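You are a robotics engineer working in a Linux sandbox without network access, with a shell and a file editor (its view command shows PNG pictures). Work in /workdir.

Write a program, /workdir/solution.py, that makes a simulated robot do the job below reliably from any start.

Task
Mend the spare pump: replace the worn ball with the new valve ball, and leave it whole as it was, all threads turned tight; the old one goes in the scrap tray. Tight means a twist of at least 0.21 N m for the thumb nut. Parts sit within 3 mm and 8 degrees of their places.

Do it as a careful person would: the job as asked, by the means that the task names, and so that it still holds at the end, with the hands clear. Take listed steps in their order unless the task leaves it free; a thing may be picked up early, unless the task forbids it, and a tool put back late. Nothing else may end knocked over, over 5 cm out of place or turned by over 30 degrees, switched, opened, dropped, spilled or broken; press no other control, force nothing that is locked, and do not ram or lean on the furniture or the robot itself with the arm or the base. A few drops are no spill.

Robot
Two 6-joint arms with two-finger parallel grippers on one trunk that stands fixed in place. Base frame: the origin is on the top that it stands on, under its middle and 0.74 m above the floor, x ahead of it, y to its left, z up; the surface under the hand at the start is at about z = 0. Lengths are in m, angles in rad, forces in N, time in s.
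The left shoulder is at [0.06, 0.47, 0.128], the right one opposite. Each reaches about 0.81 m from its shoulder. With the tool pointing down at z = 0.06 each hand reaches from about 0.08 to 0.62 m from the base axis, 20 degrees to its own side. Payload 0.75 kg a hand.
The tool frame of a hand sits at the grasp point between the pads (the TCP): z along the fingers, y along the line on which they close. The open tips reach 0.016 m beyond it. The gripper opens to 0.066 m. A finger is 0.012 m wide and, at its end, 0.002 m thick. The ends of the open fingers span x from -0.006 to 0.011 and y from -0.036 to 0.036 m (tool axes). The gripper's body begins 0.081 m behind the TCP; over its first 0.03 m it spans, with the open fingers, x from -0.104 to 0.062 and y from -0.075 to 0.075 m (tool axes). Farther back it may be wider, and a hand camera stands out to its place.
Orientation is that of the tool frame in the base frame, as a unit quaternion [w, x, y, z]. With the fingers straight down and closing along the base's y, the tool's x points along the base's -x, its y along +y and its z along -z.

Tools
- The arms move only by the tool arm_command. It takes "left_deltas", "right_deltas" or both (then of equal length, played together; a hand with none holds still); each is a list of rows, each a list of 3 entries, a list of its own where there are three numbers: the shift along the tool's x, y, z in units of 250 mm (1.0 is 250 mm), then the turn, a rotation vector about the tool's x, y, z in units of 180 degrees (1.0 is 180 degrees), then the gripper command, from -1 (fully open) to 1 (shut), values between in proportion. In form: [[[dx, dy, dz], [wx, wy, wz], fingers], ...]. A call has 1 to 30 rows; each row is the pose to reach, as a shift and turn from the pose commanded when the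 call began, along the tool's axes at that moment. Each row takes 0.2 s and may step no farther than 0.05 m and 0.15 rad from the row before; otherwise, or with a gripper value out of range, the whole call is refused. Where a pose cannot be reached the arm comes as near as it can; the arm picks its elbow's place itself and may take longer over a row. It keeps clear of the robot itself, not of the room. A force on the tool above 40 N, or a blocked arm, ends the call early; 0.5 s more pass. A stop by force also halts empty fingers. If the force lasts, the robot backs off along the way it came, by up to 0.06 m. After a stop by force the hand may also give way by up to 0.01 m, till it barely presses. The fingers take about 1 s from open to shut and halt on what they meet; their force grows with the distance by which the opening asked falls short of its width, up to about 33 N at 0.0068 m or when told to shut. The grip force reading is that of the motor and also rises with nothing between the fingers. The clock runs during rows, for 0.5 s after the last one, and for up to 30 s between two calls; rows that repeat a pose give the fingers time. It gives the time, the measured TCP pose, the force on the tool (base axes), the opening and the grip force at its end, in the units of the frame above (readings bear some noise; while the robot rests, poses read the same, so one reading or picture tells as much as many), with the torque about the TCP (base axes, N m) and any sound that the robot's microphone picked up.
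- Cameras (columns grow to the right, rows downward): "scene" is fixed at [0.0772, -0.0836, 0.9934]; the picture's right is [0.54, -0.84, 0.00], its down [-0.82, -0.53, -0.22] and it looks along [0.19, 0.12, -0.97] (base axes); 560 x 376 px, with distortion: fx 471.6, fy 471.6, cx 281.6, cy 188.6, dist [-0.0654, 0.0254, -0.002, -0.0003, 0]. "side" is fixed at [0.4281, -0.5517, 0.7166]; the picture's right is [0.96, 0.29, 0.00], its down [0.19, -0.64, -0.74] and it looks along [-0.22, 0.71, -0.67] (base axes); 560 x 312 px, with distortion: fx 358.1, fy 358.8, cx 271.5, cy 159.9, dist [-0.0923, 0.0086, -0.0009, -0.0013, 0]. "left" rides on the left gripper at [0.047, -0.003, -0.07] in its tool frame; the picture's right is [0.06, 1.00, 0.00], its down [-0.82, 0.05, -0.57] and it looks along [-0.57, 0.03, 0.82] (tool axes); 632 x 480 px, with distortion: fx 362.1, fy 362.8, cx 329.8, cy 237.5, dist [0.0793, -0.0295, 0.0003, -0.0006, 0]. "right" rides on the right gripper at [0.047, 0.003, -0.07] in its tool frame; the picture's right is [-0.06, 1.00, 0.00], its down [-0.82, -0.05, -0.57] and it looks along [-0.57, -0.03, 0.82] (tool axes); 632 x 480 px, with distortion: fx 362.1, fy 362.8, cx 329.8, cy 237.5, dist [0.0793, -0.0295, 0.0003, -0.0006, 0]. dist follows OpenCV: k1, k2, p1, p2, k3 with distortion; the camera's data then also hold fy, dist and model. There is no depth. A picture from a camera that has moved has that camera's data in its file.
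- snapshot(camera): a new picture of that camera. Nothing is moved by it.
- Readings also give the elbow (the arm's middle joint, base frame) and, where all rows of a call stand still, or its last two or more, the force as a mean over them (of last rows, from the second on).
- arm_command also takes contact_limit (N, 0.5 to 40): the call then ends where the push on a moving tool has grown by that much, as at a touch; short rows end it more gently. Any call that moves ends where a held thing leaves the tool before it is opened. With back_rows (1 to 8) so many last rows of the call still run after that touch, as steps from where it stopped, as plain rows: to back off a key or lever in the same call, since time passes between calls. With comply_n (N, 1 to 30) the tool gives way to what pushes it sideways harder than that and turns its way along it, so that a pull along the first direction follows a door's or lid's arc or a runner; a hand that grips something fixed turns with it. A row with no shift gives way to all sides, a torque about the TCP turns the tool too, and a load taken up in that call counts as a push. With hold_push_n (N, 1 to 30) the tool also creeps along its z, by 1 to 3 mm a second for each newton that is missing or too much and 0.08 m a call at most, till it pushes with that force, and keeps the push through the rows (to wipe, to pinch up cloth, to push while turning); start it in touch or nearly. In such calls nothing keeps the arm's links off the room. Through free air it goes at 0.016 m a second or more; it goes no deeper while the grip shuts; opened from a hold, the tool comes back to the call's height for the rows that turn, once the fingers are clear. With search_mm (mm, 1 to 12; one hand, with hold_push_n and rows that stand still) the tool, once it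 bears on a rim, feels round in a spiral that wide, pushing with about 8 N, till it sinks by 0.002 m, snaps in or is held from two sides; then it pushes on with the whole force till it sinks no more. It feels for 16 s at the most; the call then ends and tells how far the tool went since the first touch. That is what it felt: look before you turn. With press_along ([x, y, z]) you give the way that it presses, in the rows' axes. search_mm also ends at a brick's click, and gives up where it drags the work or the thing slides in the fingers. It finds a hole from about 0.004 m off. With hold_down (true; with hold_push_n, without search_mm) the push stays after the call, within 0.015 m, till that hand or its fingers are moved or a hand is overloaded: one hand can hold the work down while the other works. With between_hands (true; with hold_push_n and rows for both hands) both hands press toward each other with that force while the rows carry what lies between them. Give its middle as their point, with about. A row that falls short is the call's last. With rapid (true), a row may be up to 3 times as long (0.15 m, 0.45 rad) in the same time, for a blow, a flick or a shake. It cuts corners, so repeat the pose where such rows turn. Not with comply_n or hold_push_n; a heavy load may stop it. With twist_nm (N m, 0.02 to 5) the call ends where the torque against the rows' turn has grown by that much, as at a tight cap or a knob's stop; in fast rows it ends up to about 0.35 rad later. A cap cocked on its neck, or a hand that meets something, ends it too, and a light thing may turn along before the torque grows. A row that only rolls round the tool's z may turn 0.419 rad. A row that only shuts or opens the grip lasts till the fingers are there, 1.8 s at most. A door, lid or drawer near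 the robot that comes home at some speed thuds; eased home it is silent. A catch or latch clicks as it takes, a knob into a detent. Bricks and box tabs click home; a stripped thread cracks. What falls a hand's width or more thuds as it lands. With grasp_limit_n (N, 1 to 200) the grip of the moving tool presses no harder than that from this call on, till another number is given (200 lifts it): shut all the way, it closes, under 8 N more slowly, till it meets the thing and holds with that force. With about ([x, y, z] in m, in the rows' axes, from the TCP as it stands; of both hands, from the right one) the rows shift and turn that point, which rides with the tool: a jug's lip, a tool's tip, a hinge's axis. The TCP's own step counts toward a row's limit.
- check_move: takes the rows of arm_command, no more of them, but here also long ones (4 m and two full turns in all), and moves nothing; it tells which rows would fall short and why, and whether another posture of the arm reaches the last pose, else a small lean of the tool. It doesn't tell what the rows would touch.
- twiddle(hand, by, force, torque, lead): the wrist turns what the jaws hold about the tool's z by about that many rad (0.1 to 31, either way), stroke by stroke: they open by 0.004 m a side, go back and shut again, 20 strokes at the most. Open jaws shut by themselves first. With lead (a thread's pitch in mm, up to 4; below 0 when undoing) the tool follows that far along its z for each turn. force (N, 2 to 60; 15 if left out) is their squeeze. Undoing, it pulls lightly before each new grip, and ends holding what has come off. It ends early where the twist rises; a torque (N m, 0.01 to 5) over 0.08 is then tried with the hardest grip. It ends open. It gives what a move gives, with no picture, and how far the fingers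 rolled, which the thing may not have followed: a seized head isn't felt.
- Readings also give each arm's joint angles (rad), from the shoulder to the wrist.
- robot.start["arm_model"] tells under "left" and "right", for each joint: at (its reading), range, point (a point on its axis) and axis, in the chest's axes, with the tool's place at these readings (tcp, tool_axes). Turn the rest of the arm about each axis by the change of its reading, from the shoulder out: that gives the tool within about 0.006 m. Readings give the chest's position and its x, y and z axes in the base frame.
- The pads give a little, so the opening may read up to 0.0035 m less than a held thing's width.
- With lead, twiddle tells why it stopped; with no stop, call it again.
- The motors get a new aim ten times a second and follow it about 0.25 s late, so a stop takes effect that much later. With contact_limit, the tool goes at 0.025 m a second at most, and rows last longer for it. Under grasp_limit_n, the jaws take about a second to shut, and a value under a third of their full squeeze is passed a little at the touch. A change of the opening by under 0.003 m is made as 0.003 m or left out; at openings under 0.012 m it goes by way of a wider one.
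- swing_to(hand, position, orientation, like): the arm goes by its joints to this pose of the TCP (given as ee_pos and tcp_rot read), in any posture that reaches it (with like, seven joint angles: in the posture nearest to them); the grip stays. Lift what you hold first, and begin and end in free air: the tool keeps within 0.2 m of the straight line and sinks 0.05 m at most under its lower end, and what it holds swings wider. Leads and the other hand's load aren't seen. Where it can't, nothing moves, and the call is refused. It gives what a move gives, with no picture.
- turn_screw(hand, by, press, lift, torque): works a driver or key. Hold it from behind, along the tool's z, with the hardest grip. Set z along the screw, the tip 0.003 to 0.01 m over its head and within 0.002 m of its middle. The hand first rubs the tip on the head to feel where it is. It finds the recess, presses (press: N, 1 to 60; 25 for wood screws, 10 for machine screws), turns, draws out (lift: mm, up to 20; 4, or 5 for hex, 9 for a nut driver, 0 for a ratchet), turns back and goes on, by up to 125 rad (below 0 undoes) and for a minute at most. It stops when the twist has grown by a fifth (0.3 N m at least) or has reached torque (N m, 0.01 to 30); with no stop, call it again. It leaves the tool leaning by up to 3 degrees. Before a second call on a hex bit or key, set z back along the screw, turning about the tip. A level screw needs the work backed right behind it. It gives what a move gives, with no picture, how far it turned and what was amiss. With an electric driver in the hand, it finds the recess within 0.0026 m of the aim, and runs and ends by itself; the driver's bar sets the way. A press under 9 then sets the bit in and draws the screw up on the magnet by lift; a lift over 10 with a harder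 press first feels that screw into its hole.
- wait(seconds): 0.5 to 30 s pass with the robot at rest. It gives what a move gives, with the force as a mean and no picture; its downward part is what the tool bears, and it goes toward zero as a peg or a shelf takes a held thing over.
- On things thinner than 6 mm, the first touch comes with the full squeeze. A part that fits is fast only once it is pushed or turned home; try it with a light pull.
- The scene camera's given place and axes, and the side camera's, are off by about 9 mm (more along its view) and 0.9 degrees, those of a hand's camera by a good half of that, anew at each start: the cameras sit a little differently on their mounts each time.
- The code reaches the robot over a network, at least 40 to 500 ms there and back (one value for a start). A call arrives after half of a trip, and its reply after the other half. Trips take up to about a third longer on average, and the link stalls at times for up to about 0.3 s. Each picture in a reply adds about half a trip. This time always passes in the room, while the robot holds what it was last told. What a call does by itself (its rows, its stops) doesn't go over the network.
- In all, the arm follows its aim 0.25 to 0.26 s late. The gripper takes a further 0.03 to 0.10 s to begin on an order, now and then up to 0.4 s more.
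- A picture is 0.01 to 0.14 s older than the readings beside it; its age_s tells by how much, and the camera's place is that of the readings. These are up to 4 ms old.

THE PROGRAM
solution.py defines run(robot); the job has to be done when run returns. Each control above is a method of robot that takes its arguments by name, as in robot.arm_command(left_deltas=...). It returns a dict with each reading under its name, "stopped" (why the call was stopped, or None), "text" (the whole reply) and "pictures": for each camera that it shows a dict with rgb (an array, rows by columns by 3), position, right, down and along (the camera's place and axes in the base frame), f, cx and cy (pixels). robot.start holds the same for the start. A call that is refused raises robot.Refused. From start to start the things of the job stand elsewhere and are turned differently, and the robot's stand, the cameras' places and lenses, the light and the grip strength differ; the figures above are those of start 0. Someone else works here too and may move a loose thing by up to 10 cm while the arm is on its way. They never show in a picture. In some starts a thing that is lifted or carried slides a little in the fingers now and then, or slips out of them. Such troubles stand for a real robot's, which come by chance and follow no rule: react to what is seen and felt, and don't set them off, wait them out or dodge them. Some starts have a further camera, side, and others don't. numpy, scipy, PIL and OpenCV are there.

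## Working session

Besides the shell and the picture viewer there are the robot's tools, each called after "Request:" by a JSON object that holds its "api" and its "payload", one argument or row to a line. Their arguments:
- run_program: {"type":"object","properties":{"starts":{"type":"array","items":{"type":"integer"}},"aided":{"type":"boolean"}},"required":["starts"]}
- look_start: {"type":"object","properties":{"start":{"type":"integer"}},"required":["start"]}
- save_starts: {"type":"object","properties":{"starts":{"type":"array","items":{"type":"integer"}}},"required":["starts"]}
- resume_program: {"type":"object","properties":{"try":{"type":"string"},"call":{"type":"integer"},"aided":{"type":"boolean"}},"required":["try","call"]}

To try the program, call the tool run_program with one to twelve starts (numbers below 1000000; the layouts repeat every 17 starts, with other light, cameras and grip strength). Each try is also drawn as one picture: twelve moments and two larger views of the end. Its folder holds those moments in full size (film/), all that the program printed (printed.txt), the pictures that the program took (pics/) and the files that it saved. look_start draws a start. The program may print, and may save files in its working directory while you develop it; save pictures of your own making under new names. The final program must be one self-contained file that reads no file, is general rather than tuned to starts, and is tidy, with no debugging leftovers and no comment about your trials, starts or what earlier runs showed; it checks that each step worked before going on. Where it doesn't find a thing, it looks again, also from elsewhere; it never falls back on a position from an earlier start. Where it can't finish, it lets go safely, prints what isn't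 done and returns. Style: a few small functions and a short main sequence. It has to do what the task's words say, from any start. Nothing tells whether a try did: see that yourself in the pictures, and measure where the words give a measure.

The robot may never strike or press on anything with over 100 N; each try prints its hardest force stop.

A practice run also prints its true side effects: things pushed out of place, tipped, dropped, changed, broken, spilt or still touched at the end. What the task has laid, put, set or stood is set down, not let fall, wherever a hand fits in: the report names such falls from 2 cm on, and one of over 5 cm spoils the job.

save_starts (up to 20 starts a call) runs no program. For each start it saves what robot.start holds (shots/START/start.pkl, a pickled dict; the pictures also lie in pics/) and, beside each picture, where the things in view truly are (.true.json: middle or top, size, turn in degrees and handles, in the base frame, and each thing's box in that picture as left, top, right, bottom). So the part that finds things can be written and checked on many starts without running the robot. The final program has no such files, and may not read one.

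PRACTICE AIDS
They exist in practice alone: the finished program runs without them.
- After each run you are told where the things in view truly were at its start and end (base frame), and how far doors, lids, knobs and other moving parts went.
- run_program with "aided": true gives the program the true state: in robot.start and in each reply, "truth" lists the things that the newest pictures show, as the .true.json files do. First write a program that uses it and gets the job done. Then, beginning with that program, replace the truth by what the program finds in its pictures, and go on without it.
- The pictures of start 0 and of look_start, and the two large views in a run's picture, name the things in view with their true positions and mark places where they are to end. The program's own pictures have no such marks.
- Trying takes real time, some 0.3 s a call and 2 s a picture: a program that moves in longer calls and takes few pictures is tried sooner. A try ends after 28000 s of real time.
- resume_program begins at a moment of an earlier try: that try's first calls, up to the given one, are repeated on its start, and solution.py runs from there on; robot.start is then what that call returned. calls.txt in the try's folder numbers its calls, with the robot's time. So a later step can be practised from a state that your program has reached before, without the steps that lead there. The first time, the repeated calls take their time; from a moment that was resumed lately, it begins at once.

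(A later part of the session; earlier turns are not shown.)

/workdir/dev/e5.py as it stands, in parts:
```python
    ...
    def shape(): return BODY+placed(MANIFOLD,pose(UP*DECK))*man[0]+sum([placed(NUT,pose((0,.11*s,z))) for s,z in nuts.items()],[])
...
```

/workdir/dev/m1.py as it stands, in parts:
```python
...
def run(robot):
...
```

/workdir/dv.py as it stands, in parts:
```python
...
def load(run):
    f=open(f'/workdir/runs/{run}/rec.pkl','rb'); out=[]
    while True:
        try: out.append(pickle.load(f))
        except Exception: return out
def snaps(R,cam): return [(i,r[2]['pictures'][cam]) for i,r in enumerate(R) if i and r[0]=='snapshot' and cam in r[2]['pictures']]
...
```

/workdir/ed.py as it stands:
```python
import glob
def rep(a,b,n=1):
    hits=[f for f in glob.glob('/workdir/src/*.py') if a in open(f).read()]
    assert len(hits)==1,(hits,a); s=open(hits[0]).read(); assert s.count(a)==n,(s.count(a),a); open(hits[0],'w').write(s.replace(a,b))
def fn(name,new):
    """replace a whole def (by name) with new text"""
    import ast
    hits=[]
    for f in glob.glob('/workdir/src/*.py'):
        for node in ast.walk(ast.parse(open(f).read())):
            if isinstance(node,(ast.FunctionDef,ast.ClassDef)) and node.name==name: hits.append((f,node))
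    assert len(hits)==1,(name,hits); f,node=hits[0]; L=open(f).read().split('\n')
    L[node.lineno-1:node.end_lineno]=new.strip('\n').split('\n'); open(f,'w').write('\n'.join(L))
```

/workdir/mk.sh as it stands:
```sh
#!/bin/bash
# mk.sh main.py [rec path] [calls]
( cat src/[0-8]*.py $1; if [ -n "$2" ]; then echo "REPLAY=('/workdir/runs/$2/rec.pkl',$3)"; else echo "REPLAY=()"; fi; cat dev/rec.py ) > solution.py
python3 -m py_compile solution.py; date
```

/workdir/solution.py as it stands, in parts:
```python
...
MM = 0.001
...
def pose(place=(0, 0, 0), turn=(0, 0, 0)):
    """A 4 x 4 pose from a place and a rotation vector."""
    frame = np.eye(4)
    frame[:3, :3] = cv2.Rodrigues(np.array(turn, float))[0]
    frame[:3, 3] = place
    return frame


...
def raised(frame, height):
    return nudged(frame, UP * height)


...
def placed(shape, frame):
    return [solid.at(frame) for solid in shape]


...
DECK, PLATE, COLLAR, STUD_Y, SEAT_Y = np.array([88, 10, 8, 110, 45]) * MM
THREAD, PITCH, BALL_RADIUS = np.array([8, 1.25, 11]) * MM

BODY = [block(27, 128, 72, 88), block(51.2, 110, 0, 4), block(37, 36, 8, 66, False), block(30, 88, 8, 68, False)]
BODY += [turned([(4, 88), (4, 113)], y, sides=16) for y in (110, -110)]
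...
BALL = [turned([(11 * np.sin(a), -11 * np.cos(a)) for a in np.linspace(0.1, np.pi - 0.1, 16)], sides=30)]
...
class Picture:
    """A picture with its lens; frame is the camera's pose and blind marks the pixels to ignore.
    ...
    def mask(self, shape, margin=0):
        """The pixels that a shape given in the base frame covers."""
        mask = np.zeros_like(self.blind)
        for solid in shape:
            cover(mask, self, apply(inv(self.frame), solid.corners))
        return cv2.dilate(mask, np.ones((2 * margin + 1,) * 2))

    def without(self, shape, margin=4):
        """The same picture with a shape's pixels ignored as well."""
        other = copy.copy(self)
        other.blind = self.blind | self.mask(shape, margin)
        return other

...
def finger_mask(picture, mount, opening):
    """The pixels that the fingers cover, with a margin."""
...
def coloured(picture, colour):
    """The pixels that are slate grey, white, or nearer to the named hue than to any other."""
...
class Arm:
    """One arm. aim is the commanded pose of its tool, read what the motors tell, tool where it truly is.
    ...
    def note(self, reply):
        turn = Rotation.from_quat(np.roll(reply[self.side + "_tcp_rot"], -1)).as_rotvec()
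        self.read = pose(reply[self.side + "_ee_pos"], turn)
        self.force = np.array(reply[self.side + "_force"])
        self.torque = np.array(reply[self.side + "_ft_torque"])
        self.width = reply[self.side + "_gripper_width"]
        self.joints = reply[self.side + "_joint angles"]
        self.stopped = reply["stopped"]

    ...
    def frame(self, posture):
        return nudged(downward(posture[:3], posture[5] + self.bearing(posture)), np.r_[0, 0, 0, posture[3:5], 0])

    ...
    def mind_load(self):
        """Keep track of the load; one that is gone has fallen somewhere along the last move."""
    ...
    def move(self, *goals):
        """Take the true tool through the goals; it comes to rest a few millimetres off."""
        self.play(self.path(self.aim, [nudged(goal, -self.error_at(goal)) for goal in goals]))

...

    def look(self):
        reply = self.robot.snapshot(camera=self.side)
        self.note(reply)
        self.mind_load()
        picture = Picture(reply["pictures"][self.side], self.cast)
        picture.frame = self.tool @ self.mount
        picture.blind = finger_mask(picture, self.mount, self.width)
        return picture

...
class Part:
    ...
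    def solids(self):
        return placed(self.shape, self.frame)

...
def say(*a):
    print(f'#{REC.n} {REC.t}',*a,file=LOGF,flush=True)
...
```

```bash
        for yaw, lean in itertools.product(self.yaws(frame), LEANS if self.shape is BALL else [0]):
            tool = frame @ pose(turn=UP * yaw) @ pose(turn=(0, lean, 0)) @ inv(hold)
            excess = unit(lean_of(tool)) * max(0, size(lean_of(tool)) - LEANS.max())
            tool = nudged(tool @ hold, np.r_[0, 0, 0, -excess]) @ inv(hold)
            cost = 6 * abs(lean) + 4 * abs(yaw) * (self.shape is CAGE or self.shape is MANIFOLD)
            yield raised(tool, floor - self.bottom(tool @ hold)), cost


class Bench:
    """The arms, the pump with its parts and the things round it."""

    def __init__(self, robot):
        self.robot = robot
        self.arms = [Arm(robot, side) for side in ("left", "right")]
        self.nuts = [Part(name, NUT, "brass", y, DECK + PLATE, 17, 27, 15, (68, 90, 180))
                     for name, y in (("left nut", STUD_Y), ("right nut", -STUD_Y))]
        self.cages = [Part(name, CAGE, "white", y, DECK + COLLAR, 20, 34, 23, (90, 180))
                      for name, y in (("cage", -SEAT_Y), ("other cage", SEAT_Y))]
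        self.manifold = Part("manifold", MANIFOLD, "slate", 0, DECK, 57, 30, 38, (95,), weight=5)
        self.worn_ball, self.new_ball = (Part(name, BALL, colour, -SEAT_Y, DECK + 20 * MM, 0, 22, 3)
                                         for name, colour in (("worn ball", "wood"), ("new ball", "green")))
        self.new_ball.fitted = False
        self.parts = [*self.nuts, *self.cages, self.manifold, self.worn_ball, self.new_ball]
        self.pump = self.tray = self.rest = self.leaflet = self.room = None
        self.scene_error = np.zeros(3)
        self.attempt, self.random = 0, np.random.default_rng(0)

    def assembly(self, but=None):
        """The pump as it stands now."""
        return sum((part.solids() for part in self.parts if part.fitted and not part.lost and part is not but),
                   placed(BODY, self.pump))

    def obstacles(self, but=None):
        things = [(LEAFLET, self.leaflet), (TRAY, self.tray), (REST, self.rest)]
        things += [(part.shape, part.frame) for part in self.parts
                   if not (part.fitted or part.lost or part is but or self.holder(part))]
        return sum((placed(*thing) for thing in things if thing[1] is not None), ROBOT + self.assembly(but))

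    def holder(self, part):
        return next((arm for arm in self.arms if arm.load is part), None)

    def make_way(self, arm=None):
        for other in self.arms:
            if other is not arm:
                other.go_home()

    def overview(self, camera="scene"):
        """A picture from a fixed camera, with the arms out of the way."""
        self.make_way()
        picture = Picture(self.robot.snapshot(camera=camera)["pictures"][camera])
        picture.frame = nudged(picture.frame, -self.scene_error * (camera == "scene"))
        return picture

    def stand_pump(self, frame):
        self.pump = pose(frame[:3, 3] * (1, 1, 0), UP * heading(frame))
        for part in self.parts:
            part.frame = self.pump @ part.place

    def sight(self, arm, picture, leeway=(0.008, 0.05)):
        """Learn from the hand's picture of the pump where the tool truly is."""
        seen = locate(picture.without(arm.load.solids() if arm.load else []), placed(self.assembly(), inv(arm.tool)),
                      inv(arm.mount), np.repeat(leeway, 3), 0.66)
        if seen is None:
            raise Mishap(f"the {arm.side} hand's camera does not make out the pump")
        arm.tool = arm.tool @ inv(arm.mount @ seen)
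        picture.frame = arm.tool @ arm.mount
        say('err', arm.side, g6(arm.error.ravel()))  #D

    def able(self, part, frame):
        """The arms that can put a part at a pose."""
        tools = [tool for tool, _ in part.placings(frame, inv(downward(UP * (part.waist + PAD))))]
        return [arm for arm in self.arms if any(arm.reaches(raised(tool, part.entry / 2 + 0.04)) for tool in tools)]

    def choose(self, part, options, arms, spare=()):
        """The arm and the tool pose, of (pose, cost) options, with most room round the hand; spare arms come last."""
        ways = [(arm, tool, cost + 60 * (arm not in arms)) for tool, cost in options for arm in self.arms
                if arm in (*arms, *spare) and arm.reaches(tool) and arm.reaches(backed(tool, 0.04))]
        if not ways:
            raise Mishap(f"no hand reaches the place for the {part.name}")
        points = np.array([apply(tool, hand_points(part.open)) for _, tool, _ in ways])
        room = np.min([solid.distances(points) for solid in self.obstacles(part)], 0)
        costs = np.sum(np.exp(-room / (7 * MM)) + 10 * (room < MM), 1)
        costs += [cost + 0.3 * abs(arm.posture(tool)[5]) + 8 * arm.stretch(tool) for arm, tool, cost in ways]
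        costs += min(self.attempt, 3) * self.random.random(len(ways))
        say('plan', part.name, ways[costs.argmin()][0].side, round(costs.min(), 2), 'room', round(room[costs.argmin()].min() * 1000), np.degrees(ways[costs.argmin()][0].posture(ways[costs.argmin()][1])[3:]).round())  #D
        return ways[costs.argmin()][:2]
E
cat > src/70_find.py <<'E'


# ---------------------------------------------------------------- finding things

def views(bench):
    """Pictures of the table, from the fixed cameras and then from the hands."""
    for camera in ("scene", "side"):
        if camera in bench.robot.start["pictures"]:
            yield bench.overview(camera)
    for arm, y in itertools.product(bench.arms, (0.25, 0.1)):
        bench.make_way(arm)
        arm.travel(downward((0.19, y * arm.sign, 0.29)))
        yield arm.look()


def look_round(bench, finder, name):
    for picture in views(bench):
        frame = finder(picture)
        if frame is not None:
            return frame
    raise Mishap(f"the {name} is nowhere to be seen")


def take_stock(bench):
    """Note where the things round the pump are and how much room the bare table has; returns the picture."""
    picture = bench.overview()
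    bench.leaflet = find_leaflet(picture)
    picture = picture.without(placed(LEAFLET, bench.leaflet) + bench.assembly(), 1)
    bench.tray = find_tray(picture)
    bench.rest = find_slab(picture, coloured(picture, "wood"), 0.02, 0.075, 0.01)
    tall = [solid for solid in bench.obstacles() if solid.corners[:, 2].min() < 0.08 < solid.corners[:, 2].max()]
    bench.room = np.min([bare_table(picture.without(bench.obstacles(), 0)),
                         *(solid.distances(GRID + UP * 0.08) - 0.04 for solid in tall)], 0)
    return picture


def find(bench, ball):
    """Set up the cameras and find the pump, the things round it and the new ball."""
    bench.make_way()
    for arm in bench.arms:
        arm.calibrate()
    seen = look_round(bench, find_pump, "pump")
    bench.stand_pump(seen)
    arm = bench.arms[bench.attempt % 2]
    bench.make_way(arm)
    arm.travel(bench.pump @ downward((0, arm.sign * STUD_Y, CRUISE)))
    bench.sight(arm, arm.look(), (0.02, 0.06))
    bench.stand_pump(nudged(bench.pump, -arm.error_at(arm.read)[:3]))
    arm.error[0, :2] = 0
    bench.scene_error += gap(bench.pump, seen)[:3]
    for place in patches(take_stock(bench), ball.colour, BALL_RADIUS, 1.5, 10)[:1]:
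        ball.frame, ball.lost = pose(place), False
    if ball.lost:
        hover(bench, ball, bench.arms)


def leeway_of(part, shift, tilt):
    return [shift] * 3 + ([1e-4] * 3 if part.shape is BALL else [tilt, tilt, 0.1 if part.shape is MANIFOLD else 1e-4])


def measure(picture, part, frame, shift, tilt):
    """A part's pose from a picture, sought round the given one; or None."""
    seen = locate(picture, part.shape, inv(picture.frame) @ frame, leeway_of(part, shift, tilt), 0.62)
    return None if seen is None else picture.frame @ seen


def traces(bench, picture, part):
    """Poses, on the table or on the pump's deck, at which a picture shows something of a part's colour and size."""
    for level in (0, DECK + PLATE / 2):
        if part.shape is MANIFOLD:
            frames = [find_slab(picture, coloured(picture, part.colour), 0.027, 0.128, level + PLATE)]
        else:
            frames = [pose(place * (1, 1, 0)) for place in patches(picture, part.colour, level + 0.018, 1.2, 20)[:8]]
        for frame in frames:
            if frame is not None and (not level or np.all(np.abs((inv(bench.pump) @ frame)[:2, 3]) < (0.04, 0.14))):
                yield raised(frame, level)


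def resting_poses(part, spot):
    """The ways in which a part may lie at a spot."""
    middle = np.vstack([solid.corners for solid in part.shape]).mean(0)
    for tilt in (0, *part.tilts):
        step = 360 if abs(np.cos(tilt)) > 0.9 else 180 if part.shape is MANIFOLD else 30
        for yaw in np.radians(np.arange(0, 360, step)):
            frame = pose(turn=UP * yaw) @ pose(turn=(0, tilt, 0)) @ pose(-middle)
            yield spot @ raised(frame, -part.bottom(frame))


def recognise(bench, picture, part):
    """The pose at which a picture shows a part, however it lies; or None."""
    twins = [other for other in bench.parts if other is not part and not other.lost and other.shape is not MANIFOLD]
    picture = picture.without(sum((twin.solids() for twin in twins), placed(LEAFLET, bench.leaflet)))
    maps, best = edge_maps(picture), (0.68, None)

    def edges(eye):
        return outline(part.shape, eye)

    for spot in traces(bench, picture, part):
        for frame in resting_poses(part, spot):
            for guess in shifted_guesses(picture, maps, edges, inv(picture.frame) @ frame, 24, 1):
                seen, share, _ = fit_edges(picture, edges, guess, leeway_of(part, 0.005, 0.08), (5, 3, 2, 2))
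                DEBUG(picture, part.shape, seen, share, None)  #D
                shown = picture.clear(picture.pixels(apply(seen, edges(inv(seen)[:3, 3])[0]))).mean()
                best = max(best, (share * shown ** 0.3, picture.frame @ seen), key=lambda entry: entry[0])
    say('recognised', part.name, best[0])  #D
    return best[1]


def lookout(bench, place):
    """An arm and a tool pose from which its camera sees a place on the table, or None."""
    obstacles = bench.obstacles()
    arms = sorted(bench.arms, key=lambda arm: size(arm.shoulder - place))
    for roll, arm in itertools.product((0, 0.8, -0.8, 1.6, -1.6, 2.4, -2.4), arms):
        tool = downward(place * (1, 1, 0) + UP * CRUISE, arm.bearing(place) + roll) @ pose((0.04, 0, 0))
        room = min(solid.distances(apply(tool, hand_points(WIDE))).min() for solid in obstacles)
        if arm.reaches(tool) and room > 0.03:
            return arm, tool
    return None


def whereabouts(bench, part):
    """Poses at which a part may be: the last known one, then whatever a search in widening circles turns up."""
    last = part.frame[:3, 3] * (1, 1, 0)
    if not part.lost:
        yield part.frame
    hints = [frame[:3, 3] for frame in traces(bench, take_stock(bench).without(bench.obstacles(), 0), part)]
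    sweep = GRID[24:120:26, 20::30].reshape(-1, 3)
    hints, sweep = (sorted(places, key=lambda place: size(place - last)) for places in (hints, sweep))
    for arm, tool in filter(None, (lookout(bench, place) for place in (*hints[:2], last, *sweep))):
        bench.make_way(arm)
        arm.opening = WIDE
        arm.travel(tool)
        frame = recognise(bench, arm.look(), part)
        cmp('found', bench, part, frame)  #D
        if frame is not None:
            yield frame


def spot(bench, arm, part, tolerance):
    """Look at a part and note where it is; returns the picture if that is about where it was thought to be."""
    picture = arm.look()
    if part.fitted:
        bench.sight(arm, picture)
    standing = part.frame[2, 2] > 0.99 and part.frame[2, 3] < 0.03
    leeway = (0.003, 0.015) if part.fitted else (0.01, 0.025 if standing else 0.12)
    expected, frame = part.frame, measure(picture, part, part.frame, *leeway)
    cmp('spot', bench, part, frame)  #D
    if frame is None:
        part.fitted, part.lost = False, True
        return None
    part.frame, part.lost = frame, False
    return picture if size(gap(expected, frame)[:3]) < tolerance else None


def hover(bench, part, arms):
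    """Find a part and bring an open hand over it; returns the arm, its grasp in the part's frame and a picture."""
    for frame in whereabouts(bench, part):
        part.frame = frame
        for _ in range(3):
            arm, tool = bench.choose(part, part.grasps(), arms, bench.arms)
            grasp = inv(part.frame) @ tool
            bench.make_way(arm)
            arm.opening = part.open
            arm.travel(backed(tool, 0.06))
            picture = spot(bench, arm, part, 0.015)
            if picture:
                return arm, grasp, picture
            if part.lost:
                break
    raise Trouble(f"the {part.name} is nowhere to be seen")


def check_hold(arm):
    """See how the load sits in the fingers, and mark it as lost if that does not show; returns the picture."""
    part, picture = arm.load, arm.look()
    between = copy.copy(picture)
    between.blind = picture.blind * (part.shape is MANIFOLD)
    for swing in (0, 0.3, -0.3, 0.7, -0.7):
        guess = arm.tool @ pose(UP * PAD, (0, swing, 0)) @ pose(-UP * PAD) @ arm.hold
        frame = measure(between, part, guess, 0.003, 0.06)
        part.lost = frame is None
        if not part.lost:
            say('hold', g6(gap(arm.hold, inv(arm.tool) @ frame)), (inv(arm.tool) @ frame)[:3, 2:].T.ravel())  #D
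            part.frame, arm.hold = frame, inv(arm.tool) @ frame
            break
    if part.shape is BALL:
        arm.hold[:3, :3] = downward(UP)[:3, :3]
    return picture


def single_out(bench, ball):
    """Look down into both cages and note which of them holds the ball that is not green."""
    redness = []
    for cage in reversed(bench.cages):
        picture = hover(bench, cage, bench.arms)[2]
        inside = picture.mask(cage.solids()[1:2]) & picture.mask(placed(BALL, raised(cage.frame, 12 * MM)))
        redness.append(np.median(picture.hue[inside > 0, 0]))
    say('redness', redness)  #D
    if not abs(redness[0] - redness[1]) > 0.25:
        raise Mishap("the worn ball cannot be told from the sound one")
    if redness[0] > redness[1]:
        for part in (*bench.cages, ball, bench.new_ball):
            part.place[1, 3] *= -1
    for part in (*bench.cages, ball):
        part.frame, part.fitted, part.lost = bench.pump @ part.place, True, False


def red_round(picture, frame):
    """Whether all that shows round a ball at this pose is the tray's red."""
    ball = placed(BALL, frame)
    picture = picture.without(ball)
    ring = (picture.mask(ball, 30) > 0) & (picture.blind == 0)
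    say('red', ring.sum(), coloured(picture, "red")[ring].mean())  #D
    return ring.any() and coloured(picture, "red")[ring].mean() > 0.7
E
cat > src/80_steps.py <<'E'


# ---------------------------------------------------------------- handling parts

def reach_for(bench, part, arms):
    """Bring the open fingers round a part, looking at it on the way; returns the arm."""
    for _ in range(4):
        arm, grasp, _ = hover(bench, part, arms)
        arm.move(backed(part.frame @ grasp, 0.035))
        if spot(bench, arm, part, 0.008):
            arm.settle(backed(part.frame @ grasp, 0.02), 2 * MM, 5 * MM, 6)
            arm.settle(backed(part.frame @ grasp, 0.008), 2 * MM, 5 * MM, 2)
            arm.settle(part.frame @ grasp, MM, 1.5 * MM, 7)
            if (part.fitted or spot(bench, arm, part, 0.005)) and size(arm.miss(part.frame @ grasp)[:3]) < 5 * MM:
                return arm
        arm.move(backed(arm.tool, 0.06))
    raise Mishap(f"the hand does not get to the {part.name}")


def lift_off(arm, part):
    """Grip a part and draw it clear of the pump; False where it is held fast."""
    arm.grip(part.shut, grasp_limit_n=200)
    st(arm, 'grip')  #D
    if not arm.holding():
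        raise Mishap(f"the fingers missed the {part.name}")
    arm.load, arm.hold, part.fitted = part, inv(arm.tool) @ part.frame, False
    if part.frame[2, 3] > DECK / 2 and not arm.lift(part.place[2, 3] + part.entry + 2 * MM - part.frame[2, 3]):
        arm.unload().fitted = True
    return not part.fitted


def pick_up(bench, part, arms):
    """Get a part into a hand, unless it is in one, and see how it is held; returns the arm."""
    if not bench.holder(part) and not lift_off(reach_for(bench, part, arms), part):
        raise Mishap(f"the {part.name} is stuck")
    check_hold(bench.holder(part))
    return bench.holder(part)


def let_go(arm):
    """Open the fingers round the load and draw back."""
    part = arm.unload()
    arm.nudge(UP * 2.5 * MM)
    arm.grip(part.open)
    st(arm, 'open')  #D
    arm.move(backed(arm.tool, 0.06))


def carry(bench, arm, frame, height):
    """Take the load to a height above a pose; returns the pose as turned to suit the hand."""
    tool = bench.choose(arm.load, arm.load.placings(frame, arm.hold), [arm])[1]
    bench.make_way(arm)
    arm.travel(raised(tool, height))
    return tool @ arm.hold


def set_down(arm, frame):
    """Put the load down by touch at a pose just below it."""
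    part, tool = arm.load, frame @ inv(arm.hold)
    arm.settle(raised(tool, 0.012), 3 * MM, 5 * MM, 3)
    if not arm.lower(raised(tool, -0.025)):
        raise Mishap(f"nothing bears the {part.name}")
    let_go(arm)
    part.lost = part.lost or frame[2, 2] < 0.9
    part.frame = pose((*part.frame[:2, 3], part.bottom(frame) - part.bottom(np.eye(4))), UP * heading(part.frame))


def free_place(bench, part, arms, helpers=()):
    """The arm and the pose on the bare table that suit a part best; any helpers have to reach it too."""
    room, manifold, best = bench.room, bench.manifold, []
    if manifold.fitted and part is not manifold:
        kept = free_place(bench, manifold, bench.able(manifold, manifold.frame) or bench.arms)[1]
        room = np.minimum(room, MANIFOLD[0].at(kept).distances(GRID))
    for yaw in np.radians(np.arange(-90, 91, 15)) if part is manifold else [0]:
        end = np.int32(np.round(np.array([np.cos(yaw), -np.sin(yaw)]) * 21 * (part is manifold)))
        line = cv2.line(np.zeros((43, 43), np.uint8), (21 - end).tolist(), (21 + end).tolist(), 1)
        clearance = cv2.erode(room, line)
        for arm in arms:
            spans = np.array([size(GRID[..., :2] - each.shoulder[:2]) for each in (arm, *helpers)])
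            score = (np.minimum(clearance, 0.05 + 0.25 * clearance).clip(max=0.07)
                     - 0.06 * size(GRID - bench.pump[:3, 3] - (0, arm.sign * 0.2, 0))
                     - (np.abs(spans - 0.38) - 0.12).clip(0).max(0) * (0.3 if helpers else 1)
                     - 0.004 * abs(yaw) - 0.1 * size(arm.shoulder - apply(bench.pump, part.place[:3, 3])))
            best.append((score.max(), arm, pose(GRID.reshape(-1, 3)[score.argmax()], UP * yaw)))
            best[-1] += (clearance.ravel()[score.argmax()],)  #D
    say('free', part.name, [(e[1].side, e[2][:2, 3], round(np.degrees(heading(e[2]))), round(e[3], 3)) for e in [max(best, key=lambda entry: entry[0])]])  #D
    arm, frame = max(best, key=lambda entry: entry[0])[1:3]
    return arm, raised(frame, -part.bottom(frame))


def park(bench, arm, helpers=()):
    """Stand the load on a free place on the table."""
    part = arm.load
    frame = carry(bench, arm, free_place(bench, part, [arm], helpers)[1], 0.035)
    check_hold(arm)
    set_down(arm, frame)
    if part.lost or not spot(bench, arm, part, 0.03):
        raise Mishap(f"the {part.name} does not stand where it was put")
    take_stock(bench)


def fetch(bench, part, frame):
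    """Get a part straight into a hand that can put it at a pose; returns the arm."""
    able = bench.able(part, frame) or bench.arms
    for _ in range(3):
        arm = pick_up(bench, part, able)
        if arm in able and not part.lost and angle(arm.hold[:3, 2], -UP) < 0.27:
            return arm
        park(bench, arm, able[:1] if arm not in able else ())
    raise Mishap(f"no hand gets a good grip on the {part.name}")


def take_off(bench, part):
    """Take a part off the pump and stand it on the table."""
    arm = free_place(bench, part, bench.able(part, bench.pump @ part.place) or bench.arms)[0]
    if part.shape is NUT and part.fitted:
        unscrew(bench, part)
    park(bench, pick_up(bench, part, [arm]))


def scrap(bench, ball):
    """Lay a ball in the scrap tray."""
    for _ in range(4):
        if not (ball.fitted or bench.holder(ball)) and red_round(hover(bench, ball, bench.arms)[2], ball.frame):
            return
        bench.tray = look_round(bench, find_tray, "scrap tray")
        target = raised(bench.tray, 4 * MM + BALL_RADIUS)
        arm = fetch(bench, ball, target)
        frame = carry(bench, arm, target, 0.045)
        if red_round(check_hold(arm).without(ball.solids()), frame):
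            set_down(arm, frame)
    raise Mishap(f"the {ball.name} is not in the scrap tray")


def insert(bench, arm, short):
    """Lower the load into its place on the pump, or to that far short of it, and let go."""
    part = arm.load
    frame = carry(bench, arm, bench.pump @ part.place, part.entry + 0.028)
    for height, leeway in ((part.entry + 0.015, (0.004, 0.03)), (part.entry + 0.006, (0.002, 0.01)),
                           (short - 0.008, (0.002, 0.01))):
        bench.sight(arm, check_hold(arm), leeway)
        cmp('held', bench, part, arm.tool @ arm.hold)  #D
        if part.lost or angle(arm.hold[:3, 2], -UP) > 0.3:
            raise Mishap(f"the {part.name} has shifted in the fingers")
        goal = raised(frame, height) @ inv(arm.hold)
        if height > part.entry:
            arm.nudge(arm.miss(goal) * (1, 1, 0, 1, 1, 1))
        arm.lower(goal)
    for feel in (False, True, True, None):
        if (arm.tool @ arm.hold)[2, 3] < frame[2, 3] + short + 2.8 * MM:
            return let_go(arm)
        if feel:
            arm.send(np.zeros((5, 6)), hold_push_n=5, search_mm=4)
        check_hold(arm)
        cmp('stuck', bench, part, arm.tool @ arm.hold)  #D
    raise Mishap(f"the {part.name} does not go into its place")


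def inspect(bench, part, short):
    """See that a part sits in its place, or no more than that far short of it."""
    hover(bench, part, sorted(bench.arms, key=lambda arm: size(gap(arm.tool, part.frame)[:3]))[:1])
    off = gap(bench.pump @ part.place, part.frame)
    part.fitted = bool(part.fitted and size(off[:2]) < 2.2 * MM and off[2] < short + 3.5 * MM
                       and angle(part.frame[:3, 2], UP) < 0.06)
    if not part.fitted:
        raise Mishap(f"the {part.name} does not sit in its place")


def put_on(bench, part, short=0.0):
    """Bring a part to its place on the pump, or that far short of it."""
    if not part.fitted:
        insert(bench, fetch(bench, part, bench.pump @ part.place), short)
        part.frame, part.fitted, part.lost = raised(bench.pump @ part.place, short), True, False
    inspect(bench, part, short)


# ---------------------------------------------------------------- the nuts

def stroke(arm, nut, way, squeeze, **options):
    """Turn a nut by the wrist's whole range: off (way 1) or on (way -1)."""
    arm.grip(nut.width + 10 * MM)
    miss = apply(nut.frame, UP * (nut.waist + PAD)) - arm.tool[:3, 3]
    st(arm, 'loose ' + str((miss * 1000).round(1)))  #D
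    if size(miss * (1, 1, 0.5)) > MM:
        arm.nudge(miss / 2)
    arm.roll_to(-way * ROLL)
    if arm.stopped:
        raise Mishap(f"the hand cannot turn round the {nut.name}")
    arm.grip(nut.shut, grasp_limit_n=squeeze)
    arm.roll_to(way * ROLL, way * PITCH * UP, **options)
    st(arm, 'stroke')  #D
    height = nut.frame[2, 3] + (arm.posture(arm.read)[5] + way * ROLL) / (2 * np.pi) * PITCH
    nut.frame[2, 3] = np.clip(height, nut.place[2, 3], nut.place[2, 3] + THREAD)


def unscrew(bench, nut):
    """Turn a nut till it lifts off its stud."""
    arm = reach_for(bench, nut, [bench.arms[bench.nuts.index(nut)]])
    for _ in range(12):
        stroke(arm, nut, 1, 200)
        if nut.frame[2, 3] - nut.place[2, 3] > THREAD - 0.6 * MM and lift_off(arm, nut):
            return
    raise Mishap(f"the {nut.name} does not come off")


def tighten(arm, nut):
    """Turn a nut on in small steps with the hardest grip; True once the twist is well above what counts as tight."""
    arm.grip(nut.width + 10 * MM)
    arm.roll_to(0.5)
    arm.grip(nut.shut, grasp_limit_n=200)
    twists = [0.0]
    for _ in range(20):
        arm.roll_to(arm.posture(arm.aim)[5] - 0.03)
        twists.append(arm.torque[2])
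        if np.mean(twists[-2:]) > 1.7 * TIGHT or len(twists) > 8 and max(twists) < TIGHT / 2:
            break
    say('tight', np.array(twists))  #D
    return np.convolve(twists, (0.5, 0.5)).max() > 1.35 * TIGHT


def screw_on(bench, nut):
    """Set a nut on its stud, run it down with a light grip and turn it tight."""
    put_on(bench, nut, THREAD)
    arm = reach_for(bench, nut, [bench.arms[bench.nuts.index(nut)]])
    for _ in range(11):
        stroke(arm, nut, -1, 10 + 5 * bench.attempt, twist_nm=0.1)
        if arm.stopped and tighten(arm, nut):
            break
    else:
        raise Mishap(f"the {nut.name} does not get tight")
    arm.grip(nut.open)
    arm.move(backed(arm.tool, 0.06))
    inspect(bench, nut, THREAD)
    if nut.frame[2, 3] > nut.place[2, 3] + 0.55 * THREAD:
        take_off(bench, nut)
        raise Mishap(f"the {nut.name} jammed before it was home")
E
rm src/70_steps.py
cat > dev/m1.py <<'E'


# ---------------------------------------------------------------- the job

def withdraw(bench):
    """Open the fingers that hold no load and take the arms out of the way."""
    for arm in bench.arms:
        if not arm.load and arm.holding():
            arm.grip(min(WIDE, arm.width + 12 * MM))
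    bench.make_way()


def persist(bench, step, part):
    """Do a step, starting it afresh after a mishap."""
    for attempt in range(8):
        bench.attempt = attempt
        try:
            if attempt:
                withdraw(bench)
            return step(bench, part)
        except Mishap as mishap:
            print(f"Mishap: {mishap}.")
            say('MISHAP', mishap)  #D
    raise Trouble("a step failed again and again")


def clear_hands(bench):
    """Put down whatever is still held and withdraw."""
    for arm in bench.arms:
        with contextlib.suppress(Trouble, bench.robot.Refused):
            if arm.load:
                park(bench, arm)
    with contextlib.suppress(Trouble, bench.robot.Refused):
        withdraw(bench)


def run(robot):
    bench = Bench(robot)
    cage = bench.cages[0]
    steps = [(find, bench.new_ball), *((take_off, nut) for nut in bench.nuts), (take_off, bench.manifold),
             (single_out, bench.worn_ball), (take_off, cage), (scrap, bench.worn_ball),
             (put_on, bench.new_ball), (put_on, cage), (put_on, bench.manifold),
             *((screw_on, nut) for nut in bench.nuts)]
    try:
        while steps:
            persist(bench, *steps[0])
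            steps.pop(0)
        print("The pump is mended.")
    except (Trouble, robot.Refused) as trouble:
        undone = "; ".join(f"{step.__name__.replace('_', ' ')} the {part.name}" for step, part in steps)
        print(f"Stopped: {trouble}. Not done: {undone}.")
    clear_hands(bench)
E
sed -i 's/^import copy/import contextlib\nimport copy/' src/10_geom.py
python3 - <<'E'
from ed import *
fn('shifted_guesses','''
def edge_maps(picture):
    """Half-size maps of the picture's edges, one for each of twelve directions."""
    down, right = np.gradient(cv2.pyrDown(picture.tone), axis=(0, 1))
    maps = []
    for slant in np.arange(12) * np.pi / 12:
        across = contrast(right * np.cos(slant) + down * np.sin(slant))
        along = contrast(down * np.cos(slant) - right * np.sin(slant))
        found = edginess(2 * (across - 2 * along)) * (picture.blind[::2, ::2] == 0)
        maps.append(np.pad(cv2.GaussianBlur(cv2.dilate(found, np.ones((3, 3))), (0, 0), 1), BORDER))
    return maps


def shifted_guesses(picture, maps, edges, seen, reach, count):
    """The poses, shifted across the view by up to reach pixels, at which a thing's edges meet most edges."""
    points, pixels, normals = traced(picture, *edges(inv(seen)[:3, 3]), seen)
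    if len(points) < 12:
        return []
    span = reach // 2
    score = np.zeros((2 * span + 1,) * 2)
    bins = np.round(np.arctan2(normals[:, 1], normals[:, 0]) * 12 / np.pi).astype(int) % 12
    for (u, v), k in zip(np.round(pixels / 2).astype(int) + BORDER, bins):
        score += maps[k][v - span:v + span + 1, u - span:u + span + 1]
    peaks = np.argwhere(score == cv2.dilate(score, np.ones((7, 7))))
    peaks = peaks[np.argsort(-score[tuple(peaks.T)])[:count]]
    scale = 2 * np.median(apply(seen, points)[:, 2]) / picture.lens[0, 0]
    return [pose(((u - span) * scale, (v - span) * scale, 0)) @ seen for v, u in peaks]
''')
rep('''# ---------------------------------------------------------------- pictures

''','''# ---------------------------------------------------------------- pictures

BORDER = 35


''')
rep('''    fits = [fit_edges(picture, edges, guess, [0.01] * 3''','''    maps = edge_maps(picture)
    fits = [fit_edges(picture, edges, guess, [0.01] * 3''')
rep("shifted_guesses(picture, edges, pose((0, 0, depth))","shifted_guesses(picture, maps, edges, pose((0, 0, depth))")
rep('''        yield shifted_guesses(picture, edges, seen, 70, 3)
        pivot = pose(apply(inv(seen), (0, 0, 0.1)))
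''','''        maps, pivot = edge_maps(picture), pose(apply(inv(seen), (0, 0, 0.1)))
        yield shifted_guesses(picture, maps, edges, seen, 70, 3)
''')
rep("shifted_guesses(picture, edges, seen @ pivot","shifted_guesses(picture, maps, edges, seen @ pivot")
E
./mk.sh dev/m1.py
```

```text
['stopped', 'text', 'taken', 'pictures'] None
dict_keys(['scene', 'right', 'left', 'side'])
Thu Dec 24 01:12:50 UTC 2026
```

```bash
cd /workdir && python3 - <<'E'
from ed import *
fn('look','''
    def look(self):
        picture = Picture(self.robot.snapshot(camera=self.side)["pictures"][self.side], self.cast)
        picture.frame = self.tool @ self.mount
        picture.blind = finger_mask(picture, self.mount, self.width)
        return picture
''')
rep('''THREAD, PITCH, BALL_RADIUS = np.array([8, 1.25, 11]) * MM
''','''THREAD, PITCH, BALL_RADIUS = np.array([8, 1.25, 11]) * MM
TIGHT = 0.21
''')
fn('red_round','''
def red_round(picture, frame, margin):
    """Whether what shows within so many pixels of a ball at this pose is the tray's red."""
    ball = placed(BALL, frame)
    picture = picture.without(ball)
    ring = (picture.mask(ball, margin) > 0) & (picture.blind == 0)
    say('red', ring.sum(), coloured(picture, "red")[ring].mean())  #D
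    return ring.any() and coloured(picture, "red")[ring].mean() > 0.7
''')
rep("[2], ball.frame):","[2], ball.frame, 11):")
rep("without(ball.solids()), frame):","without(ball.solids()), frame, 40):")
rep('''        picture.frame = arm.tool @ arm.mount
        say('err\'''','''        picture.frame = arm.tool @ arm.mount
        arm.mind_load()
        say('err\'''')
E
cat > mock.py <<'E'
import sys,pickle,numpy as np
import solution as S
from dv import load,snaps
class Fake:
    Refused=KeyError
    def __init__(s,run):
        R=load(run); s.start=dict(R[0]); s.P={c:snaps(R,c)[0][1] for c in ('scene','left','right')}; s.r={k:v for k,v in s.start.items() if k not in('pictures','truth')}; s.r['text']=''
        s.T={h:S.pose(s.r[h+'_ee_pos'],S.Rotation.from_quat(np.roll(s.r[h+'_tcp_rot'],-1)).as_rotvec()) for h in('left','right')}
    def rep(s,h):
        s.r[h+'_ee_pos']=s.T[h][:3,3]; s.r[h+'_tcp_rot']=np.roll(S.Rotation.from_matrix(s.T[h][:3,:3]).as_quat(),1); return dict(s.r)
    def snapshot(s,camera): return dict(pictures={camera:s.P[camera]})
    def swing_to(s,hand,position,orientation,like):
        s.T[hand]=S.pose(position,S.Rotation.from_quat(np.roll(orientation,-1)).as_rotvec()); return s.rep(hand)
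    def arm_command(s,left_deltas=None,right_deltas=None,**kw):
        h='left' if left_deltas else 'right'; rows=left_deltas or right_deltas; d,w,g=rows[-1]; assert len(rows)<=30 and -1<=g<=1
        s.r['time']=round(s.r['time']+.7+.2*len(rows),1); s.r['stopped']='twist' if 'twist_nm' in kw else None; s.r[h+'_ft_torque']=[0,0,.4]
        s.T[h]=s.T[h]@S.pose(np.array(d)*.25,np.array(w)*np.pi); o=(1-g)*.033; s.r[h+'_gripper_width']=o+(.007 if o<.03 else 0); return s.rep(h)
loc=S.locate
S.locate=lambda p,sh,seen,*a: loc(p,sh,seen,*a) if p.rgb.shape[1]!=632 else seen
def lower(s,goal):
    s.move(S.raised(goal,.025*(goal[2,3]<.07))); return True
S.Arm.lower=lower
def single_out(b,ball):
    for part in (*b.cages,ball): part.frame,part.fitted,part.lost=b.pump@part.place,True,False
S.single_out=single_out
S.red_round=lambda *a: True
tg=S.tighten
def tighten(arm,nut): nut.frame[2,3]=nut.place[2,3]; return tg(arm,nut)
S.tighten=tighten
S.pickle=type('P',(),dict(dump=staticmethod(lambda *a:0)))
import os; os.chdir('/tmp')
for n in sys.argv[1:]:
    print(n,end=' '); S.run(Fake(n if 'start' in n else f'007_start{n}')); sys.stdout.flush(); os.system("grep -E 'plan (new|worn|manif)|free|MISH' log.txt | cut -d' ' -f3- | uniq | sed 's/plan //; s/np.float..//g; s/array//; s/  */ /g' | tr '\n' ';'; grep -A30 Traceback log.txt; echo")
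E
./mk.sh dev/m1.py; python3 mock.py 1 7 13 15
```

```text
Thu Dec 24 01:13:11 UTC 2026
1 The pump is mended.
wall 14 cpu 15 01:13:25
free manifold [('right', ([ 0.135, -0.16 ]), 0, (0.075))];free left nut [('left', ([0.215, 0.23 ]), 0, (0.08))];free manifold [('right', ([ 0.135, -0.16 ]), 0, (0.075))];free left nut [('left', ([0.215, 0.23 ]), 0, (0.08))];free manifold [('right', ([ 0.135, -0.16 ]), 0, (0.075))];free right nut [('right', ([ 0.24, -0.27]), 0, (0.078))];free manifold [('right', ([ 0.135, -0.16 ]), 0, (0.075))];free right nut [('right', ([ 0.24, -0.27]), 0, (0.078))];free manifold [('right', ([ 0.135, -0.16 ]), 0, (0.075))];manifold right 6.28 room 12 [ -0. -0. -64.];free manifold [('right', ([ 0.135, -0.16 ]), 0, (0.075))];manifold right 3.2 room 37 [ 0. -0. -76.];free cage [('right', ([ 0.475, -0.33 ]), 0, (0.08))];worn ball left 11.35 room 4 [-12. -3. -8.];worn ball left 9.73 room 5 [ 0. 0. 20.];worn ball left 10.17 room 4 [-0. -0. 20.];new ball right 6.37 room 15 [ 0. 12. -50.];new ball right 8.82 room 5 [-0. 0. -1.];new ball right 9.13 room 5 [ 0. -0. -1.];manifold right 3.2 room 37 [ 0. -0. -76.];manifold right 6.25 room 12 [ 0. 0. -64.];manifold right 6.28 room 12 [ -0. -0. -64.];
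7 Stopped: the worn ball is nowhere to be seen. Not done: scrap the worn ball; put on the new ball; put on the cage; put on the manifold; screw on the left nut; screw on the right nut.
wall 20 cpu 35 01:13:45
free manifold [('right', ([ 0.375, -0.47 ]), -75, (0.07))];free left nut [('left', ([0.125, 0.105]), 0, (0.08))];free manifold [('right', ([ 0.375, -0.47 ]), -75, (0.07))];free left nut [('left', ([0.125, 0.105]), 0, (0.08))];free manifold [('right', ([ 0.375, -0.47 ]), -75, (0.07))];free right nut [('right', ([ 0.515, -0.535]), 0, (0.071))];free manifold [('right', ([ 0.375, -0.47 ]), -75, (0.07))];free right nut [('right', ([ 0.515, -0.535]), 0, (0.071))];free manifold [('right', ([ 0.375, -0.47 ]), -75, (0.07))];manifold right 6.02 room 12 [ -0. -0. -64.];free manifold [('right', ([ 0.375, -0.47 ]), -75, (0.07))];manifold right 3.15 room 63 [ -0. -0. -75.];free cage [('right', ([ 0.29 , -0.595]), 0, (0.064))];worn ball right 8.86 room 5 [ 0. -0. -1.];worn ball right 25.13 room 1 [ 26. -25. -25.];
13 The pump is mended.
wall 15 cpu 49 01:14:00
free manifold [('left', ([0.37, 0.48]), -60, (0.075))];free left nut [('left', ([0.085, 0.21 ]), 0, (0.083))];free manifold [('left', ([0.37, 0.48]), -60, (0.075))];free left nut [('left', ([0.085, 0.21 ]), 0, (0.083))];free manifold [('left', ([0.37, 0.48]), -60, (0.075))];free right nut [('right', ([ 0.195, -0.185]), 0, (0.08))];free manifold [('left', ([0.37, 0.48]), -60, (0.075))];free right nut [('right', ([ 0.195, -0.185]), 0, (0.08))];free manifold [('left', ([0.37, 0.48]), -60, (0.075))];manifold left 5.88 room 12 [-0. -0. 67.];free manifold [('left', ([0.37, 0.48]), -60, (0.075))];manifold left 3.04 room 78 [ 0. 0. -62.];free cage [('right', ([ 0.1 , -0.185]), 0, (0.08))];worn ball left 9.32 room 5 [-0. -0. -6.];worn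 ball left 9.53 room 4 [ 0. 0. -32.];worn ball left 9.92 room 4 [ -0. -0. -32.];new ball right 9.27 room 6 [31. 18. 34.];new ball right 8.31 room 7 [-0. 0. 4.];new ball right 9.57 room 5 [ 0. -0. 4.];manifold left 3.04 room 78 [ -0. -0. -62.];manifold left 5.85 room 12 [ 0. 0. 67.];manifold left 5.88 room 12 [-0. -0. 67.];
15 Stopped: the worn ball is nowhere to be seen. Not done: scrap the worn ball; put on the new ball; put on the cage; put on the manifold; screw on the left nut; screw on the right nut.
wall 20 cpu 69 01:14:19
free manifold [('left', ([0.32, 0.43]), 0, (0.08))];free left nut [('left', ([0.42, 0.51]), 0, (0.073))];free manifold [('left', ([0.32, 0.43]), 0, (0.08))];free left nut [('left', ([0.42, 0.51]), 0, (0.073))];free manifold [('left', ([0.32, 0.43]), 0, (0.08))];free right nut [('right', ([ 0.13 , -0.215]), 0, (0.069))];free manifold [('left', ([0.32, 0.43]), 0, (0.08))];free right nut [('right', ([ 0.13 , -0.215]), 0, (0.069))];free manifold [('left', ([0.32, 0.43]), 0, (0.08))];manifold left 6.05 room 12 [-0. -0. 77.];free manifold [('left', ([0.32, 0.43]), 0, (0.08))];manifold left 2.42 room 82 [ 0. -0. 9.];free cage [('right', ([ 0.015, -0.175]), 0, (0.074))];worn ball right 9.11 room 5 [ 0. -0. -3.];worn ball right 46.16 room -5 [ 30. -20. -30.];
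```

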